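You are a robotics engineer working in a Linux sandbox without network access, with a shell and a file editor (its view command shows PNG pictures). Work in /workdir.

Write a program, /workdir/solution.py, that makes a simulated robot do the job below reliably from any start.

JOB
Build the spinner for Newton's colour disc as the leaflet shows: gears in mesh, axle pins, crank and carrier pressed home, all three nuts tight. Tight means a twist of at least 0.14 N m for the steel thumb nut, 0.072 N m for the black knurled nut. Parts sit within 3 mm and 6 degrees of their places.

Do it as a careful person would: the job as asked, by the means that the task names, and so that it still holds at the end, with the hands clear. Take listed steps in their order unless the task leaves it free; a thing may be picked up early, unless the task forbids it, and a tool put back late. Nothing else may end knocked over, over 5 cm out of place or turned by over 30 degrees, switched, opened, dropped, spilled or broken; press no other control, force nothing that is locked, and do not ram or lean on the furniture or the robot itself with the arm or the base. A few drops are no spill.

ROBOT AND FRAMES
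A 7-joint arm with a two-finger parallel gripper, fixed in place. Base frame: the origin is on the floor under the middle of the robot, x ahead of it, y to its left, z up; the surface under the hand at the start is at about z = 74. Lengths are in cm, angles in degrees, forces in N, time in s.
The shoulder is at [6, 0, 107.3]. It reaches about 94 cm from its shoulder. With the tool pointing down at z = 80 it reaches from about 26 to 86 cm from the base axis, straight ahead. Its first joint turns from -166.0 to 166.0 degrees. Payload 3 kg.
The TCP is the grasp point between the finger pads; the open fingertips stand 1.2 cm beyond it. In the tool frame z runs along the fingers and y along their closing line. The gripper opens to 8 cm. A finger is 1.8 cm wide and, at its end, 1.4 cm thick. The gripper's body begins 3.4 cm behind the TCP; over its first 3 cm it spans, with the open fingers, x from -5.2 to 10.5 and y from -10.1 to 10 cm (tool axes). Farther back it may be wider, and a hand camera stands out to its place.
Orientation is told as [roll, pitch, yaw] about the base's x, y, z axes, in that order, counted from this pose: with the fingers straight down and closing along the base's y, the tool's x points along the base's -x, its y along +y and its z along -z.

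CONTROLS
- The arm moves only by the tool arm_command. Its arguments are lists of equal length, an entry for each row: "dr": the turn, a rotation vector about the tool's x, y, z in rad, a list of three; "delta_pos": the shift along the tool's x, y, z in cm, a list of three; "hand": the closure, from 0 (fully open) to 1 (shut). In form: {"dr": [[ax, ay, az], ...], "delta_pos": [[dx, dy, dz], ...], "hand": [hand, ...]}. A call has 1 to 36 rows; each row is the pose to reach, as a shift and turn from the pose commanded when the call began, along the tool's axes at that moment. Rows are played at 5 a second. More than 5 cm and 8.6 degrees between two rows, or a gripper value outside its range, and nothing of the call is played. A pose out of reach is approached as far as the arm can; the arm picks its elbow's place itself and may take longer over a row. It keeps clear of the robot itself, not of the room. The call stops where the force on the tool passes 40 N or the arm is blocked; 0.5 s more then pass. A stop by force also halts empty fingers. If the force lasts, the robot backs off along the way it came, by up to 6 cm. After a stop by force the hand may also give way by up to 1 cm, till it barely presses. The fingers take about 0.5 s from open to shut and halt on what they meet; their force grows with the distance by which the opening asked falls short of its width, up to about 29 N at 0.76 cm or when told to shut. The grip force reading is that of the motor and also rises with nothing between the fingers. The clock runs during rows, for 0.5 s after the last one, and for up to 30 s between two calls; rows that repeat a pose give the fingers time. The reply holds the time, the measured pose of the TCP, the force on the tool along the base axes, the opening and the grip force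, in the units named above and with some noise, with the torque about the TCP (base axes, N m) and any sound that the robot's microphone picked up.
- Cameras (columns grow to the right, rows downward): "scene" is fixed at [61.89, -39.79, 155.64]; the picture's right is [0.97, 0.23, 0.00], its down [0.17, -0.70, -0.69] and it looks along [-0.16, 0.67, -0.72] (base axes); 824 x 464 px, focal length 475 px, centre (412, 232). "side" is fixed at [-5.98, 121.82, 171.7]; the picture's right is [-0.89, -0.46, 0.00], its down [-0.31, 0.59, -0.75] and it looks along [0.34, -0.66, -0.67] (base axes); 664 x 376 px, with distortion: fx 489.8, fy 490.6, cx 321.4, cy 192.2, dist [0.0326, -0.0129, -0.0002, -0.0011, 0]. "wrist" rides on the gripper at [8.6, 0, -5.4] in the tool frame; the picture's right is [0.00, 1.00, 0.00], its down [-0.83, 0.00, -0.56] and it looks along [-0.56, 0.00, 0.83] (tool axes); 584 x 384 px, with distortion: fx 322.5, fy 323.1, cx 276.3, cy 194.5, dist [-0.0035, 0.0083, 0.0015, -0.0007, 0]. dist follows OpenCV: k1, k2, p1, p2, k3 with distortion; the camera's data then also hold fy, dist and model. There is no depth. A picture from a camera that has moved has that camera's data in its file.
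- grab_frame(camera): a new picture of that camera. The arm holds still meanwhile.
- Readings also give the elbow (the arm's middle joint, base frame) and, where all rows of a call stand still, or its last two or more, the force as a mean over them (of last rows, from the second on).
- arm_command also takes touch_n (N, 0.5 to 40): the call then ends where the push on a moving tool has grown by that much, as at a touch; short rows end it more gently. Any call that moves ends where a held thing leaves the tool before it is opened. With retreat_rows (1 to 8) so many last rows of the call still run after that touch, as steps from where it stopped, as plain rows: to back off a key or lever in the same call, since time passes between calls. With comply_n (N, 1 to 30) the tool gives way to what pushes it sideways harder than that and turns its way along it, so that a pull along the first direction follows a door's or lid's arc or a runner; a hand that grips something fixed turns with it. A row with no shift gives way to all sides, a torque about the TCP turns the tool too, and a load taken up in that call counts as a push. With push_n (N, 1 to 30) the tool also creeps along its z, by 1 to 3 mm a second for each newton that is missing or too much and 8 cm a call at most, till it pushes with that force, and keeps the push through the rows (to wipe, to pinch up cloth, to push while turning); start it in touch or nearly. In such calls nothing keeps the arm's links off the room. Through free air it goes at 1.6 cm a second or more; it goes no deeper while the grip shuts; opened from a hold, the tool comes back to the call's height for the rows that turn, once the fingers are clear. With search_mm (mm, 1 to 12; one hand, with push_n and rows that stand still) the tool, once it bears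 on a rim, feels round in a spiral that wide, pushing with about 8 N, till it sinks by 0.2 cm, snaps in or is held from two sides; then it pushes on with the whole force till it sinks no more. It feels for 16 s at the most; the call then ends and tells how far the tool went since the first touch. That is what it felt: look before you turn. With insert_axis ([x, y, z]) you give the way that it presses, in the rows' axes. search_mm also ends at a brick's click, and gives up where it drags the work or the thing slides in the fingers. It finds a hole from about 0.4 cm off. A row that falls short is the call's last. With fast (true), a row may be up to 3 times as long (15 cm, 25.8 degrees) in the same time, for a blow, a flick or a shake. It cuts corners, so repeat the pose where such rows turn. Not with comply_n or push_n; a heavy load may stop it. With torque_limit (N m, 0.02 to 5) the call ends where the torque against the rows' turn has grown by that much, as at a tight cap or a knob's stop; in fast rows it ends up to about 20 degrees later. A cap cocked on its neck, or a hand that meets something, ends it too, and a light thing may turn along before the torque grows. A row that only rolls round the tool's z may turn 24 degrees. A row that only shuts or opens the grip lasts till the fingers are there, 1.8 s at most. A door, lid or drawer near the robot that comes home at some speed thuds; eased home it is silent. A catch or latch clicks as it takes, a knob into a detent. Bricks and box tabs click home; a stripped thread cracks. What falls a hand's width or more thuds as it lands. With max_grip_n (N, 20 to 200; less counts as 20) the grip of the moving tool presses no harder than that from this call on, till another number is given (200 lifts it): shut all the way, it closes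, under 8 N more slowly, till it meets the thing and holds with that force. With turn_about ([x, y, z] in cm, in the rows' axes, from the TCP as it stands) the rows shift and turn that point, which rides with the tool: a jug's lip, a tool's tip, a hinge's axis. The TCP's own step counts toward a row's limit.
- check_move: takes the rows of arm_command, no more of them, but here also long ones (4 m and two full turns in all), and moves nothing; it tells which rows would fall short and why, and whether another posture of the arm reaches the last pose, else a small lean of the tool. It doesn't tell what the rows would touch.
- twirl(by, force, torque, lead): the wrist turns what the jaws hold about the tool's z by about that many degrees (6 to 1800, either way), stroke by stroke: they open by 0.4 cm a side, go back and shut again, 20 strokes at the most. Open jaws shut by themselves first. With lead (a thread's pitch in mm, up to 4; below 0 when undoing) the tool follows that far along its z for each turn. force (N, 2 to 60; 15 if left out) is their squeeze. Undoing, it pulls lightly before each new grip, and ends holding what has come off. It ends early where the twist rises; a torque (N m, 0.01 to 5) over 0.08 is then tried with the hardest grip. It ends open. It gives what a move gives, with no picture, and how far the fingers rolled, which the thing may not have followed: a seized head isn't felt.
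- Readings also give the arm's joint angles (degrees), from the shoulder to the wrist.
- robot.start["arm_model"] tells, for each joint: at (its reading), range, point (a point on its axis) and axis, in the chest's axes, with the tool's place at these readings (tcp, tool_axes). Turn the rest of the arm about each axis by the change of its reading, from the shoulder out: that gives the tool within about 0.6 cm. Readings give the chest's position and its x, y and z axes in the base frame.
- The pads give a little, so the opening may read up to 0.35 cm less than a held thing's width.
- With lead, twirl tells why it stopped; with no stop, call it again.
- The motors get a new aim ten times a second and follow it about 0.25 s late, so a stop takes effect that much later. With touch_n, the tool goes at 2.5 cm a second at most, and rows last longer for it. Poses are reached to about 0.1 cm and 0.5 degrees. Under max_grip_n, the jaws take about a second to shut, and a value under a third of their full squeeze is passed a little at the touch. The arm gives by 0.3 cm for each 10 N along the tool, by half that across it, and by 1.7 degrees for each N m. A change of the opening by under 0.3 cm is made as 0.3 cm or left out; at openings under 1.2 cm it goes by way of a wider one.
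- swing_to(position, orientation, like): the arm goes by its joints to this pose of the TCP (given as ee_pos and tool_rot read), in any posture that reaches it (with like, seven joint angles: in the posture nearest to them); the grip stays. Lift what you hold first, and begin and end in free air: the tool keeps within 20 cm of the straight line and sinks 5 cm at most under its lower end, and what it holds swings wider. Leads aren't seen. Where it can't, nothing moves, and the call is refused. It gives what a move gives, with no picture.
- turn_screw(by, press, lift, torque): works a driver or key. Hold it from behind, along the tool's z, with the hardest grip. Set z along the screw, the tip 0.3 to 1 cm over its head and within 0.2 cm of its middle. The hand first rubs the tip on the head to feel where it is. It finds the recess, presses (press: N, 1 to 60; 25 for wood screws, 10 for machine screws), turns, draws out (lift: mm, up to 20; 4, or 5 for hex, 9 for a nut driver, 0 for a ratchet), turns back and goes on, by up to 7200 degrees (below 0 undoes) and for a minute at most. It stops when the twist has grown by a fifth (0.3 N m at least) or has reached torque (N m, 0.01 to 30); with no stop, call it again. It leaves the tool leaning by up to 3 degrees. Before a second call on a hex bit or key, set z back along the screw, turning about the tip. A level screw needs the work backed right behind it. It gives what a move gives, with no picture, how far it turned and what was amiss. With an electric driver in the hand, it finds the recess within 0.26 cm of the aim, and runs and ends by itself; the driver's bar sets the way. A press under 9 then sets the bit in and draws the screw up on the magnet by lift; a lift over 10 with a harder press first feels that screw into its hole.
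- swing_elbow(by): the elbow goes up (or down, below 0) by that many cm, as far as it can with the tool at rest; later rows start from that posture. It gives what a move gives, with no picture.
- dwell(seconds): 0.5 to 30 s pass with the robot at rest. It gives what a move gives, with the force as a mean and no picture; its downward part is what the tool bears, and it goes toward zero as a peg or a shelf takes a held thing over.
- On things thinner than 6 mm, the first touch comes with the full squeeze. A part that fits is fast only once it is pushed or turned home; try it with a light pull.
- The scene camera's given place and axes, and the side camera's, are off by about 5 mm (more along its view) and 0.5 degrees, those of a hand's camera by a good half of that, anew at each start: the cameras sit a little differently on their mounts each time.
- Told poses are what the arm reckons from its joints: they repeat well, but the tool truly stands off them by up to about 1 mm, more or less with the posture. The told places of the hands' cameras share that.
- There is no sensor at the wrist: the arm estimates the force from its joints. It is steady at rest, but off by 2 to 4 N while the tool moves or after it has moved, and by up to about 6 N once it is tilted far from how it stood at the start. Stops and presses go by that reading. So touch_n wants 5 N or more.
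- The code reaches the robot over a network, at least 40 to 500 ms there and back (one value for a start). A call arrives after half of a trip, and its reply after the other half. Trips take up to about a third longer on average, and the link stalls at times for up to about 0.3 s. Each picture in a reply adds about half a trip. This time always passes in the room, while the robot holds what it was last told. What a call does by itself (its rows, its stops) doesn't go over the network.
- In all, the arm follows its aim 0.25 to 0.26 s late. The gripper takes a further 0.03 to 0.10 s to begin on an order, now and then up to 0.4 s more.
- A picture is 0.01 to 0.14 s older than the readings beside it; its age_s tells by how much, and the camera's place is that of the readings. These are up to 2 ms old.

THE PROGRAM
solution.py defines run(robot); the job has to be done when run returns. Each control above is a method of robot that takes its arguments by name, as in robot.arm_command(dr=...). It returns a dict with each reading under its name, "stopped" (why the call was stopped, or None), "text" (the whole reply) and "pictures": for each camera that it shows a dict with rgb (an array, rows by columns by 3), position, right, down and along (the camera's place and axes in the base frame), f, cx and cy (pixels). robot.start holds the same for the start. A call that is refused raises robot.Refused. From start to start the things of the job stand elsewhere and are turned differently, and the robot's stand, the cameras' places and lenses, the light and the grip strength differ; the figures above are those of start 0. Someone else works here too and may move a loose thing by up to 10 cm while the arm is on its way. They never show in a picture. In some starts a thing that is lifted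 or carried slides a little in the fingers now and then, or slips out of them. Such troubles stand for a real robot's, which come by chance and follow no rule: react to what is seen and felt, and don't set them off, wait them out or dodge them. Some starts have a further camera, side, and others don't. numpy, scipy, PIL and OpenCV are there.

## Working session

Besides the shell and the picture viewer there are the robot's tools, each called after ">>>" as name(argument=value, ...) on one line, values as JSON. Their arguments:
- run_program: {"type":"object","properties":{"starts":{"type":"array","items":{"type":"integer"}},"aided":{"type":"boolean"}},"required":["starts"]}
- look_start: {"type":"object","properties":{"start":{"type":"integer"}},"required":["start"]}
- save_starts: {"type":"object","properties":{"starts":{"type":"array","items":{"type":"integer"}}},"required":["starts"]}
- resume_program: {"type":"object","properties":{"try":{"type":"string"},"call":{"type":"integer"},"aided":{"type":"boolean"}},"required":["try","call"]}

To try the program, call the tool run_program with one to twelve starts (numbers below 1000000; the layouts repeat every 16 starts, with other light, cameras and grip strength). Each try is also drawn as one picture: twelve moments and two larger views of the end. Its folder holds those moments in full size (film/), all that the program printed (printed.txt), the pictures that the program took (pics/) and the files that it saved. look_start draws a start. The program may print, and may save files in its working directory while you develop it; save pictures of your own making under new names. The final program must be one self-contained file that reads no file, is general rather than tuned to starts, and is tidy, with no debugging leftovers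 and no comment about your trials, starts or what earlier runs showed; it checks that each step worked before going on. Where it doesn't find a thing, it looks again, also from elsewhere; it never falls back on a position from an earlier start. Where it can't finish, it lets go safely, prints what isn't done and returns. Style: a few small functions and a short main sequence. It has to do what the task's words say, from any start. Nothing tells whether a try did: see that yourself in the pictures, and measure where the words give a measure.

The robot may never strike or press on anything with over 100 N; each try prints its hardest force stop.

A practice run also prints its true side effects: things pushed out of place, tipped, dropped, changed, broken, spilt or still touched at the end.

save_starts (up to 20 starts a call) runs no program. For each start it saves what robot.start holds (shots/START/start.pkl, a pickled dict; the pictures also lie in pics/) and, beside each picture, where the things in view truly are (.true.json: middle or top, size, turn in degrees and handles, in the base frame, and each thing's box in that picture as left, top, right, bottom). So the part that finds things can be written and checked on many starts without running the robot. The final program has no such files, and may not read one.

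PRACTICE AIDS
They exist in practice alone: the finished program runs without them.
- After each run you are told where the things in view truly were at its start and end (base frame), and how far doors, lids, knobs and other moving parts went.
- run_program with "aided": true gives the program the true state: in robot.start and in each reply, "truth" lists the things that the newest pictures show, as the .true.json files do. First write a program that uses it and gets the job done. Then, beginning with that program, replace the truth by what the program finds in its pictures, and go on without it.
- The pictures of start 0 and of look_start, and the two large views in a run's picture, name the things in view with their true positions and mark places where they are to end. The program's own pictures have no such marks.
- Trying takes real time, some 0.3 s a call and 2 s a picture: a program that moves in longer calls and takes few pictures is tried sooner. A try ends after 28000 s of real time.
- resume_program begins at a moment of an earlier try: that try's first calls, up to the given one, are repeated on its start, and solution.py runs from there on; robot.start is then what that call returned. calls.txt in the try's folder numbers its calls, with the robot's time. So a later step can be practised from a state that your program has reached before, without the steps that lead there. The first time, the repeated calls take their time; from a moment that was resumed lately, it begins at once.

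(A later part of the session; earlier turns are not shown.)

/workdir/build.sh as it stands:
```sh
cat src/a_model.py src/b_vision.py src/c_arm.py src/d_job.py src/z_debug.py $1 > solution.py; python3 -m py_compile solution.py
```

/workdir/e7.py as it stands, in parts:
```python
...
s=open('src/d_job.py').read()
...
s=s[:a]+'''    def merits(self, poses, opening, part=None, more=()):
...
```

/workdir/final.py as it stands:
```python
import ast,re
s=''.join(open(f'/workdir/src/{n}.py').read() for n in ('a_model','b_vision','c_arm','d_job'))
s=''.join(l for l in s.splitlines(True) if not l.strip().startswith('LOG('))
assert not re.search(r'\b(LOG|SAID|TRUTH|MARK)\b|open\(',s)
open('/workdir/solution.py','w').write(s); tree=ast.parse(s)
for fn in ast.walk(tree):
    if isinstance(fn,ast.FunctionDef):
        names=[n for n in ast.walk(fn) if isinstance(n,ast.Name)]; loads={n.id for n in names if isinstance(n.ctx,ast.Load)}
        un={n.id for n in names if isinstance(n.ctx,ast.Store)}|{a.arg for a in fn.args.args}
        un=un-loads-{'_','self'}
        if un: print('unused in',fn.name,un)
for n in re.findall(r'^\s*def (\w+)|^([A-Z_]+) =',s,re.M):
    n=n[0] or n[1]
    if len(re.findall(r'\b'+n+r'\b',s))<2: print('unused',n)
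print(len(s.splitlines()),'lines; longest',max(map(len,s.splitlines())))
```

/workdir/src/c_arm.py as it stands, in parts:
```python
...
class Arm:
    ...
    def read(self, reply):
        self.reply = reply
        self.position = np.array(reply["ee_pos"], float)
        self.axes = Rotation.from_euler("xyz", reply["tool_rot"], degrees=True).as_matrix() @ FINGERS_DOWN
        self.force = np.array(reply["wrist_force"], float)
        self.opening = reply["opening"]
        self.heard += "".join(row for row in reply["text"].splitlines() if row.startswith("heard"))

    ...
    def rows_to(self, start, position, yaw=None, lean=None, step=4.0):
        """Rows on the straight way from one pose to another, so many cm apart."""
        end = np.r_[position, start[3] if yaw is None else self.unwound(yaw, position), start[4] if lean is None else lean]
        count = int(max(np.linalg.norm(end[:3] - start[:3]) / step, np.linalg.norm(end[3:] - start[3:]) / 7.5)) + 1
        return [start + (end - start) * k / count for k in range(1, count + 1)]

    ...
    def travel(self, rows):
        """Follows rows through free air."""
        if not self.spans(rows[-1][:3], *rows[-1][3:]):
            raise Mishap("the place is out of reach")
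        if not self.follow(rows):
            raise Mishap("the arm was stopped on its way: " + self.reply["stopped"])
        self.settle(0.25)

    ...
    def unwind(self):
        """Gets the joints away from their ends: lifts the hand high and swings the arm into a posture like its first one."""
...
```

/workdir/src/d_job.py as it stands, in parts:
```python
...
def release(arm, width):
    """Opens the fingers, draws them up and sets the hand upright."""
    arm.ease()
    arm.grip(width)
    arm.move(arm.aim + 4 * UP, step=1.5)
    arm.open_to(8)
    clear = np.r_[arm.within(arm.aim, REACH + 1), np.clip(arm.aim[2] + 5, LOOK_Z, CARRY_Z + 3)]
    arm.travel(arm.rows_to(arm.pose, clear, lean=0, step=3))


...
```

```bash
cd /workdir && cat src/b_vision.py
```

```text
# ---------------------------------------------------------------- seeing

def balanced(image):
    """The picture without its colour cast, which is taken from its greyer half."""
    rgb = image[::4, ::4].reshape(-1, 3)
    rgb = rgb[(rgb.min(1) > 45) & (rgb.max(1) < 250)]
    if len(rgb) < 100:
        return image
    ratios = rgb / rgb.mean(1, keepdims=True)
    greys = ratios[np.ptp(ratios, axis=1) < 0.25]
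    return image / np.median(greys, axis=0) if len(greys) > 100 else image


class View:
    """A picture with its camera; mount is the camera's offset (shift, turn) from its told place."""

    def __init__(self, picture, mount=np.zeros(6)):
        self.image = balanced(picture["rgb"].astype(np.float32))
        self.lens = np.array([[picture["f"], 0, picture["cx"]], [0, picture.get("fy", picture["f"]), picture["cy"]], [0, 0, 1]])
        self.dist = np.array(picture.get("dist", np.zeros(5)), float)
        self.told_axes = Rotation.from_matrix(np.array([picture[k] for k in ("right", "down", "along")]).T).as_matrix()
        self.told_origin = np.array(picture["position"], float)
        self.clear = np.ones(self.image.shape[:2], np.uint8)
        self.set_mount(mount)

    def behind(self, bodies):
        """The same view, without what these convex bodies hide."""
        view = copy.copy(self)
        view.clear = self.clear.copy()
        for points in bodies:
            hull = cv2.convexHull(self.pixels(points).astype(np.int32))
            cv2.fillConvexPoly(view.clear, hull, 0)
            cv2.polylines(view.clear, [hull], True, 0, 7)
        return view

    def set_mount(self, mount):
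        self.axes = self.told_axes @ Rotation.from_rotvec(mount[3:6]).as_matrix()
        self.origin = self.told_origin + self.told_axes @ mount[:3]

    def pixels(self, points):
        q = (np.asarray(points, float) - self.origin) @ self.axes
        x, y = (np.clip(q[..., k] / np.maximum(q[..., 2], 1e-3), -2, 2) for k in (0, 1))
        k1, k2, p1, p2 = self.dist[:4]
        r = np.minimum(x * x + y * y, 2)
        gain = 1 + k1 * r + k2 * r * r
        x, y = x * gain + 2 * p1 * x * y + p2 * (r + 2 * x * x), y * gain + p1 * (r + 2 * y * y) + 2 * p2 * x * y
        return np.stack([x, y], -1) * np.diag(self.lens)[:2] + self.lens[:2, 2]

    def sees(self, pixels, margin=1.0):
        size = np.array(self.image.shape[1::-1])
        column, row = np.moveaxis(np.clip(pixels, 0, size - 1).astype(int), -1, 0)
        return np.all((pixels > margin) & (pixels < size - 1 - margin), axis=-1) & (self.clear[row, column] > 0)

    def outline(self, face, place, z):
        return face.seen_from(turned(self.origin - [*place[:2], z], -place[2]))

    def share(self, outline, place, z):
        """How much of an outline is in sight."""
        return self.sees(self.pixels(at(place, outline[:, :3], z))).mean()

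    def colours(self, pixels):
        return cv2.remap(self.image, pixels.astype(np.float32), None, cv2.INTER_LINEAR, borderMode=cv2.BORDER_REPLICATE)

    def from_above(self, centre, z, half, step):
        """The level plane at height z round a centre, as a picture with columns along x and rows along y."""
        ticks = np.arange(-round(half / step), round(half / step) + 1) * step
        x, y = np.meshgrid(centre[0] + ticks, centre[1] + ticks)
        pixels = self.pixels(np.stack([x, y, z + 0 * x], -1))
        return self.colours(pixels), self.sees(pixels), ticks


def tints(rgb):
    """Brightness and two colour contrasts, with strong colours toned down."""
    r, g, b = np.moveaxis(np.log(np.asarray(rgb, np.float32) + 12), -1, 0)
    return np.stack([0.25 * (r + g + b), np.tanh(4 * (r - g)), np.tanh(3 * (g - b))], -1)


def plate_sketch(plate, patches, step):
    """A plate with patches of colour (x, y, radius, colour) and a margin of table, as seen from above."""
    x, y = np.meshgrid(*[np.arange(-round((h + 2) / step), round((h + 2) / step) + 1) * step for h in plate.half])
    sketch = np.where(((abs(x) < plate.half[0]) & (abs(y) < plate.half[1]))[..., None], plate.colour, GREY)
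    for px, py, radius, colour in patches:
        sketch[np.hypot(x - px, y - py) < radius] = colour
    return cv2.GaussianBlur(tints(sketch), (0, 0), 1.0)


def spot_plate(view, plate, patches, centre, half, yaws=range(0, 360, 5), step=0.6):
    """The rough place of a plate in a view, and how well it matches (0 to 1)."""
    top, seen, _ = view.from_above(centre, plate.z, half, step / 2)
    top[~seen] = np.median(view.image, axis=(0, 1))
    top = cv2.GaussianBlur(tints(top), (0, 0), 1.5)[::2, ::2]
    sketch, middle = plate_sketch(plate, patches, step), (len(top) - 1) / 2
    best = (np.r_[centre[:2], 0], 0.0)
    for yaw in yaws:
        level = cv2.warpAffine(top, cv2.getRotationMatrix2D((middle, middle), float(yaw), 1), top.shape[:2])
        _, score, _, corner = cv2.minMaxLoc(cv2.matchTemplate(level, sketch, cv2.TM_CCOEFF_NORMED))
        if score > best[1]:
            offset = (corner + (np.array(sketch.shape[1::-1]) - 1) / 2 - middle) * step
            best = (np.r_[centre[:2] + turned(offset, yaw), yaw], score)
    return best


def stamp(points, weights, step):
    """Weighted points (x, y) as a filter kernel."""
    half = int(np.abs(points).max() / step) + 2
    kernel = np.zeros((2 * half + 1, 2 * half + 1), np.float32)
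    cells = np.rint(points / step).astype(int) + half
    np.add.at(kernel, (cells[:, 1], cells[:, 0]), weights / len(points))
    return kernel


def edge_field(top, blur):
    """For each cell the doubled direction of its colour edge as a vector, of length 1 at a clear edge."""
    soft = cv2.GaussianBlur(np.log(top + 15), (0, 0), max(blur, 0.9))
    gx, gy = (cv2.Sobel(soft, cv2.CV_32F, *order) / 8 for order in ((1, 0), (0, 1)))
    power = (gx * gx + gy * gy).sum(-1) + 0.04 ** 2
    return (gy * gy - gx * gx).sum(-1) / power, -2 * (gx * gy).sum(-1) / power


def face_scores(view, face, z, centre, half, step, yaws, least_share):
    """For each turn, how well a face matches in each cell round a centre, when its part stands at height z.

    What is hidden of the face does not count against it as long as some share of it is in sight."""
    level = z + face.z
    top, seen, _ = view.from_above(centre, level, half, step)
    seen = seen.astype(np.float32)
    field = [part * seen for part in edge_field(top, face.blur / step)]
    likeness = np.exp(-((tints(top) - tints(face.colour)) ** 2 * np.float32([1.2, 2.5, 2.5])).sum(-1)) * seen

    def flat(points, yaw):
        """Where points of the face appear in the level plane, from its centre."""
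        rays = at((*centre[:2], yaw), points, z) - view.origin
        return (view.origin + rays * (level - view.origin[2]) / rays[:, 2:])[:, :2] - centre[:2]

    def mean(points, *terms):
        """For each cell, the mean over the points in sight round it of some pictures, each with its weights."""
        share, *sums = (cv2.filter2D(image, -1, stamp(points, weights, step)) for image, weights in ((seen, 1.0), *terms))
        return sum(sums) / np.maximum(share, least_share)

    def along(outline, yaw):
        """For each cell, how well edges run along an outline that is centred there."""
        points = flat(outline[:, :3], yaw)
        dx, dy = (flat(outline[:, :3] + 0.01 * outline[:, 3:], yaw) - points).T
        return mean(points, *zip(field, (np.cos(2 * np.arctan2(dy, dx)), np.sin(2 * np.arctan2(dy, dx)))))

    def score(yaw):
        edges = along(view.outline(face, (*centre[:2], yaw), z), yaw) - (0 if face.gaps is None else np.maximum(along(face.gaps, yaw), 0))
        return edges * np.sqrt(np.clip(mean(flat(face.skin[:, :3], yaw), (likeness, 1.0)), 0, 1))
    return np.array([score(yaw) for yaw in yaws], np.float32)


def match_face(views, face, z, centre, reach, yaws):
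    """The place within reach of a centre at which a face matches best in some views, and its score."""
    half = reach + np.abs(face.outline[:, :2]).max() + 2
    pixel = np.linalg.norm(views[0].origin - [*centre[:2], z + face.z]) / views[0].lens[0, 0]
    step = min(max(pixel, half / 170, reach / 35), face.grain)
    scores = sum(face_scores(view, face, z, centre, half, step, yaws, 0.75 if isinstance(face, Pose) else 0.4) for view in views) / len(views)
    ticks = (np.arange(scores.shape[1]) - scores.shape[1] // 2) * step
    scores[:, np.hypot(*np.meshgrid(ticks, ticks)) > reach] = -1
    turn, row, column = np.unravel_index(scores.argmax(), scores.shape)
    return np.array([centre[0] + ticks[column], centre[1] + ticks[row], yaws[turn]]), float(scores[turn, row, column])


def nearest_edges(view, outline, place, z, window):
    """For each outline point: the strongest edge across it within a window of pixels, the normal, and if there is one."""
    points = at(place, outline[:, :3], z)
    pixels = view.pixels(points)
    along = view.pixels(points + 0.01 * turned(outline[:, 3:], place[2])) - pixels
    along /= np.linalg.norm(along, axis=1, keepdims=True) + 1e-12
    across = np.c_[along[:, 1], -along[:, 0]]
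    offsets = np.arange(-window - 2, window + 2.01, 0.25)
    grid = pixels[:, None] + across[:, None] * offsets[None, :, None]
    profile = sum(view.colours(grid + k * along[:, None]) for k in (-0.7, 0, 0.7)) / 3
    slope = 4 * np.linalg.norm(ndimage.gaussian_filter1d(profile, 2.5, axis=1, order=1), axis=2)[:, 7:-7]
    peak, rows = slope[:, 1:-1].argmax(1) + 1, np.arange(len(points))
    before, here, after = (slope[rows, peak + k] for k in (-1, 0, 1))
    shift = offsets[7:-7][peak] + 0.25 * np.clip((before - after) / np.minimum(2 * (before - 2 * here + after), -1e-6), -1, 1)
    good = (here >= np.maximum(before, after)) & (here > 3) & view.sees(pixels, window + 2)
    return pixels + across * shift[:, None], across, good


def misfit(view, outline, place, z, edges):
    pixels, across, good = edges
    return ((view.pixels(at(place, outline[:, :3], z)) - pixels) * across).sum(1)[good]


def fit_outline(view, outline, place, z, windows=(2, 1.5)):
    """A place refined on the edges of an outline, and the share of what is in sight of it that lies on edges."""
    place = np.array(place, float)
    for window in windows:
        edges, start = nearest_edges(view, outline, place, z, window), place
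        place = least_squares(lambda p: np.r_[misfit(view, outline, p, z, edges), (p - start) * [1, 1, 0.2]],
                              start, loss="cauchy", f_scale=window / 4).x
    hits = np.sum(abs(misfit(view, outline, place, z, edges)) < 0.8)
    return place, float(hits / len(outline) / max(view.share(outline, place, z), 0.2))


def yaws_of(face, yaw, spread):
    """The turns to try for a face: those within a spread of the expected one that look different."""
    spread = min(spread, face.period / 2)
    return yaw + np.linspace(-spread, spread, 1 + 2 * int(spread / (3.5 if face.period == 30 else 1.5)))


def find_face(view, face, z, place, reach, spread=15):
    """The exact place of a face near an expected one, and its score."""
    found, score = match_face([view], face, z, place, reach, yaws_of(face, place[2], spread))
    return fit_outline(view, view.outline(face, found, z), found, z)[0], score


def find_rise(view, face, z, place, rises, spread):
    """How much higher than expected a face stands over its place; with its exact place there, and its score."""
    tries = [(*match_face([view], face, z + rise, place, 0.16, yaws_of(face, place[2], spread)), rise) for rise in rises]
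    found, score, rise = max(tries, key=lambda t: t[1] - 0.03 * abs(t[2]))
    found = fit_outline(view, view.outline(face, found, z + rise), found, z + rise)[0]
    sight = np.r_[found[:2], z + rise + face.z] - view.origin
    back = (found - place)[:2] @ sight[:2] / (sight[:2] @ sight[:2])
    return rise - back * sight[2], found - [*(back * sight[:2]), 0], score


def find_plate(view, plate, place, reach, turn):
    """The exact place of a plate within a reach and a turn of an expected one, and the share of its outline found."""
    if reach:
        place = match_face([view], plate.face, plate.z, place, reach, place[2] + np.arange(-turn, turn + 0.1, 0.5))[0]
    return fit_outline(view, plate.face.outline, place, plate.z, (3, 2, 1.5))


def fit_mount(views, place):
    """The hand camera's offset and the base's place that agree best with views of the bare base."""
    outline, guess = BASE.face.outline, np.r_[np.zeros(6), place]
    edges = [nearest_edges(v, outline, find_plate(v, BASE, place, 1.5, 3)[0], BASE_Z, 1.5) for v in views]

    def errors(values, scale):
        for view in views:
            view.set_mount(values[:6])
        pixels = np.concatenate([misfit(v, outline, values[6:], BASE_Z, e) for v, e in zip(views, edges)])
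        return np.r_[scale * np.arctan(pixels / scale), values[:3] / 0.5, values[3:6] / 0.005]
    for scale in (10, 1.5, 0.4):
        fit = least_squares(errors, guess, x_scale="jac", args=(scale,))
        guess = fit.x
    return guess[:6], guess[6:], float(np.median(abs(fit.fun)))
```

```bash
cd /workdir && cp -r src src_v10pre && python3 - <<'E'
p='src/d_job.py'; s=open(p).read()
old='''    """Opens the fingers, draws them up and sets the hand upright."""'''
new='''    """Opens the fingers, draws them up and sets the hand upright, and the arm too if its elbow has swung out."""'''
assert old in s; s=s.replace(old,new)
old='''    arm.travel(arm.rows_to(arm.pose, clear, lean=0, step=3))
'''
new=old+'''    if abs(arm.reply["joint angles"][2]) > 60:
        arm.unwind()
'''
assert s.count(old)==1; s=s.replace(old,new)
open(p,'w').write(s)
E
grep -n "joint\|swing" mock.py; sh build.sh && timeout 500 python3 mock.py 11 2>&1 | tail -5
```

```text
20:        return {'ee_pos':s.p.tolist(),'tool_rot':Ro.from_matrix(s.A@FD).as_euler('xyz',degrees=True).tolist(),'wrist_force':[0,0,0],'wrist_torque':[0,0,0],'opening':s.op,'stopped':stopped,'text':text,'time_s':round(s.t,1),'joint angles':[]}
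CRASH
robot s 99 pics 19 cpu 8
```

```bash
cd /workdir && sed -i "s/'joint angles':\[\]/'joint angles':[0]*7/" mock.py && timeout 280 python3 mock.py 11 2>&1 | tail -3; timeout 280 python3 mock.py 8 2>&1 | tail -3; python3 final.py; md5sum solution.py; cp solution.py solution_032.py
```

```text
At 415 s: the disc spindle does not stay upright.
All parts are fitted and the three nuts are tight.
robot s 1466 pics 128 cpu 84
1812 lines; longest 149
6bd40a946b11216d7854208cedd9591c  solution.py
```

```bash
cd /workdir && cat mock.py | cut -c1-260; sh build.sh; (time timeout 400 python3 mock.py 8) 2>&1 | tail -8; python3 final.py
```

```text
"""dev: a kinematic stand-in for the robot with stubbed vision, to catch plain errors. mock.py LAYOUT"""
import sys,pickle,numpy as np,inspect as _ins,os,time
from scipy.spatial.transform import Rotation as Ro
lay=int(sys.argv[1]); L=pickle.load(open('/workdir/layouts.pkl','rb'))[lay]
start=pickle.load(open(f'/workdir/shots/{lay}/start.pkl','rb'))
code=open('/workdir/solution.py').read(); os.makedirs('/tmp/mock',exist_ok=True); os.chdir('/tmp/mock')
G={'__name__':'sol'}; sys.modules['sol']=type(sys)('sol'); G=sys.modules['sol'].__dict__
exec(compile(code,'solution.py','exec'),G)
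FD=G['FINGERS_DOWN']; vals=list(L.values()) if isinstance(L,dict) else list(L)
TRUE={p:np.array(v,float)[:3] for p,v in zip(G['PLATES'],vals[:3])}
def up(name):
    for f in _ins.stack(0)[1:]:
        if name in f.frame.f_locals: return f.frame.f_locals[name]
def inside(fn): return any(f.function==fn for f in _ins.stack(0))
class Robot:
    class Refused(Exception): pass
    def __init__(s):
        s.start=start; s.p=np.array(start['ee_pos'],float); s.A=Ro.from_euler('xyz',start['tool_rot'],degrees=True).as_matrix()@FD; s.op=8.; s.t=0; s.pics=0; s.h=0
    def rep(s,stopped=None,text=''):
        return {'ee_pos':s.p.tolist(),'tool_rot':Ro.from_matrix(s.A@FD).as_euler('xyz',degrees=True).tolist(),'wrist_force':[0,0,0],'wrist_torque':[0,0,0],'opening':s.op,'stopped':stopped,'text':text,'time_s':round(s.t,1),'joint angles':[0]*7}
    def arm_command(s,dr,delta_pos,hand,**o):
        assert 1<=len(dr)<=36
        d=np.vstack([[0,0,0],delta_pos]); r=Ro.from_rotvec(np.vstack([[0,0,0],dr])); w=(r[:-1].inv()*r[1:]).as_rotvec(degrees=True); st=np.linalg.norm(np.diff(d,axis=0),axis=1)
        for a,b in zip(w,st):
            pure=b<1e-6 and np.hypot(*a[:2])<1e-4
            if b>5 or np.linalg.norm(a)>(24 if pure else 8.6): print('REFUSED',a,b,[f.function for f in _ins.stack(0)][1:7]); raise s.Refused('row')
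        s.t+=0.2*len(dr)+0.8
        if inside('slide') and s.h==1 and hand[-1]==1: TRUE[up('plate')][:2]+=(s.A@d[-1])[:2]
        s.p=s.p+s.A@d[-1]; s.A=s.A@r[-1].as_matrix()
        if hand[-1]<1: s.op=8*(1-hand[-1])
        elif s.h<1: s.op=0 if inside('play_drop') and not inside('grip') else (up('width') if inside('take') or inside('scoop') else up('part').width) 
        if hand[-1]==1 and s.h<1 and inside('grip') and any(map(inside,('take','scoop','wind_back'))):
            fr=[f for f in _ins.stack(0) if f.function in('take','scoop','wind_back')][0].frame.f_locals; s.op=(fr['width'] if 'width' in fr else fr['part'].width)-0.05
        s.h=hand[-1]
        if inside('lower'): s.p[2]+=0.5; return s.rep("stopped in row 3: the commanded pose now lies on the row's line")
        if o.get('torque_limit',1)<0.2: return s.rep('stopped: torque')
        return s.rep(text='heard: snap' if o.get('push_n',0)>=15 else '')
    def check_move(s,dr,delta_pos,hand):
        assert 1<=len(dr)<=36; return {'text':'every row is in reach'}
    def twirl(s,**o): s.t+=30; s.op+=0.8; s.h=0.5; return s.rep('the twist rose to the torque')
    def grab_frame(s,camera):
        s.pics+=1; s.t+=0.5; c=dict(start['pictures']['wrist']); C=np.array([[0,1,0],[-0.8315,0,-0.5556],[-0.5556,0,0.8315]]); 
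        c['right'],c['down'],c['along']=(C@s.A.T).tolist(); c['position']=(s.p+s.A@[8.6,0,-5.4]).tolist()
        return {'pictures':{'wrist':c}}
G['spot_plate']=lambda view,plate,*a,**k:(TRUE[plate].copy(),0.8)
G['find_plate']=lambda view,plate,*a:(TRUE[plate].copy(),0.9)
G['fit_mount']=lambda views,place:(np.zeros(6),place,0.1)
def match_face(views,face,z,centre,reach,yaws):
    b=up('bench'); part=up('part')
    if inside('take_stock') and not inside('locate'): return np.array(centre,float),(0.1 if part is G['DISC_SPINDLE'] else 0.6)
    if inside('best_find'): return np.r_[centre[:2],yaws[len(yaws)//2]],0.5+0.1*((face.tip>0)!=(part in STOOD))
    if inside('crank_turn'): match_face.n+=1; return np.r_[centre[:2],centre[2]+(140,40,0,0,0)[match_face.n]],0.5
    if inside('take_stock') and b.at_home(part) and not match_face.once>1: match_face.once+=1; return np.array(centre,float),0.1
    return np.array(centre,float),0.6
STOOD=set(); _su=G['stand_up']
def su(b,f): _su(b,f); STOOD.add(f.pose.part)
G['stand_up']=su
match_face.n=-1; match_face.once=0
G['fell_home']=lambda b,p,f=G['fell_home']:f(b,p) and False
G['match_face']=match_face; G['fit_outline']=lambda view,o,place,z,*a:(np.array(place,float),0.9)
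r=Robot(); t=time.time(); G['run'](r); G['_LOG'].flush(); print('robot s',round(r.t),'pics',r.pics,'cpu',round(time.time()-t))
At 415 s: the disc spindle does not stay upright.
All parts are fitted and the three nuts are tight.
robot s 1466 pics 128 cpu 82

real	1m22.474s
user	1m22.255s
sys	0m0.193s
1812 lines; longest 149
```

```bash
cd /workdir && sh build.sh; (time timeout 100 python3 mock.py 11) 2>&1 | tail -8; cut -c1-170 /tmp/mock/log.txt | grep -v "board\|base" | head -40; python3 final.py
```

```text
real	1m40.011s
user	1m39.741s
sys	0m0.220s
survey -30 [  62.1   37.1 -148. ] 0.80 [ 23.9  60.8 -37. ] 0.80 [ 70.73   9.28 -42.  ] 0.80
mount [0. 0. 0.] [0. 0. 0.] [  62.1   37.1 -148. ] 0.1 [0.9 0.9 0.9 0.9 0.9 0.9 0.9]
  stock pillar 0.6
  stock pillar 0.6
  stock bush 0.6
  stock bush 0.6
  stock thumb nut 0.6
  stock thumb nut 0.6
  stock black nut 0.6
  stock axle pin 0.6
  stock axle pin 0.6
  stock disc spindle 0.1
  disc spindle seen [0. 0. 0.] 0.10 yaw 45
  disc spindle seen [0. 0. 0.] 0.10 yaw -45
  at home? 0.6
  SEARCH disc spindle [24.77 47.  ] 100 76.45 [ 24.77  47.   180.  ] 0.81
    examine [ 24.77  47.   180.  ] | 0: +2.20 0.68 | 100: +2.20 0.81 | 62: +0.00 0.81 | 80: +0.00 0.81 | 120: +0.00 0.81 
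  way up -16.53 111.77 True
  lift merit 24 cost 0 turn 0
  scoop [ 0. -0.  0.] 0.75 of 0.8 yaw 109 lean 0 #43 t=84.9 
  carry 18 [81 81 80 80 80 80 80 80 80 80 80 81 82 82 81 80 80 81]
  lay [62.17 36.6  78.05] 158.7 0.75 merit 52 margin 1.8
  lower [-0. -0.  0.] [0. 0. 0.] #46 t=94.9 
    examine [ 64.58  37.1  180.  ] | 0: +2.70 0.68 | 100: +2.70 0.81 | 62: +0.00 0.81 | 80: +0.00 0.81 | 120: +0.00 0.81 
  way up -6.33 147.66 True
  lift merit 24 cost 0 turn 0
  scoop [-0. -0.  0.] 0.75 of 0.8 yaw -33 lean 0 #62 t=134.4 
  carry 6 [80 80 80 80 80 81]
  lay [62.83 37.45 78.05] -179.99 0.75 merit 54 margin 2.7
  lower [-0. -0.  0.] [0. 0. 0.] #65 t=141.8 
    examine [ 63.81  38.1  180.  ] | 0: +2.70 0.68 | 100: +2.70 0.81 | 62: +0.00 0.81 | 80: +0.00 0.81 | 120: +0.00 0.81 
  way up -30.11 146.62 True
  lift merit 24 cost 0 turn 0
  scoop [-0. -0.  0.] 0.75 of 0.8 yaw -34 lean 0 #80 t=176.3 
  carry 6 [80 80 80 80 80 81]
  lay [62.83 37.45 78.05] -179.99 0.75 merit 54 margin 2.7
  lower [-0. -0.  0.] [0. 0. 0.] #83 t=183.7 
    examine [ 63.81  38.1  180.  ] | 0: +2.70 0.68 | 100: +2.70 0.81 | 62: +0.00 0.81 | 80: +0.00 0.81 | 120: +0.00 0.81 
  way up -30.11 146.62 True
  lift merit 24 cost 0 turn 0
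1812 lines; longest 149
```

```bash
cd /workdir && md5sum solution.py solution_032.py
```

```text
6bd40a946b11216d7854208cedd9591c  solution.py
6bd40a946b11216d7854208cedd9591c  solution_032.py
```

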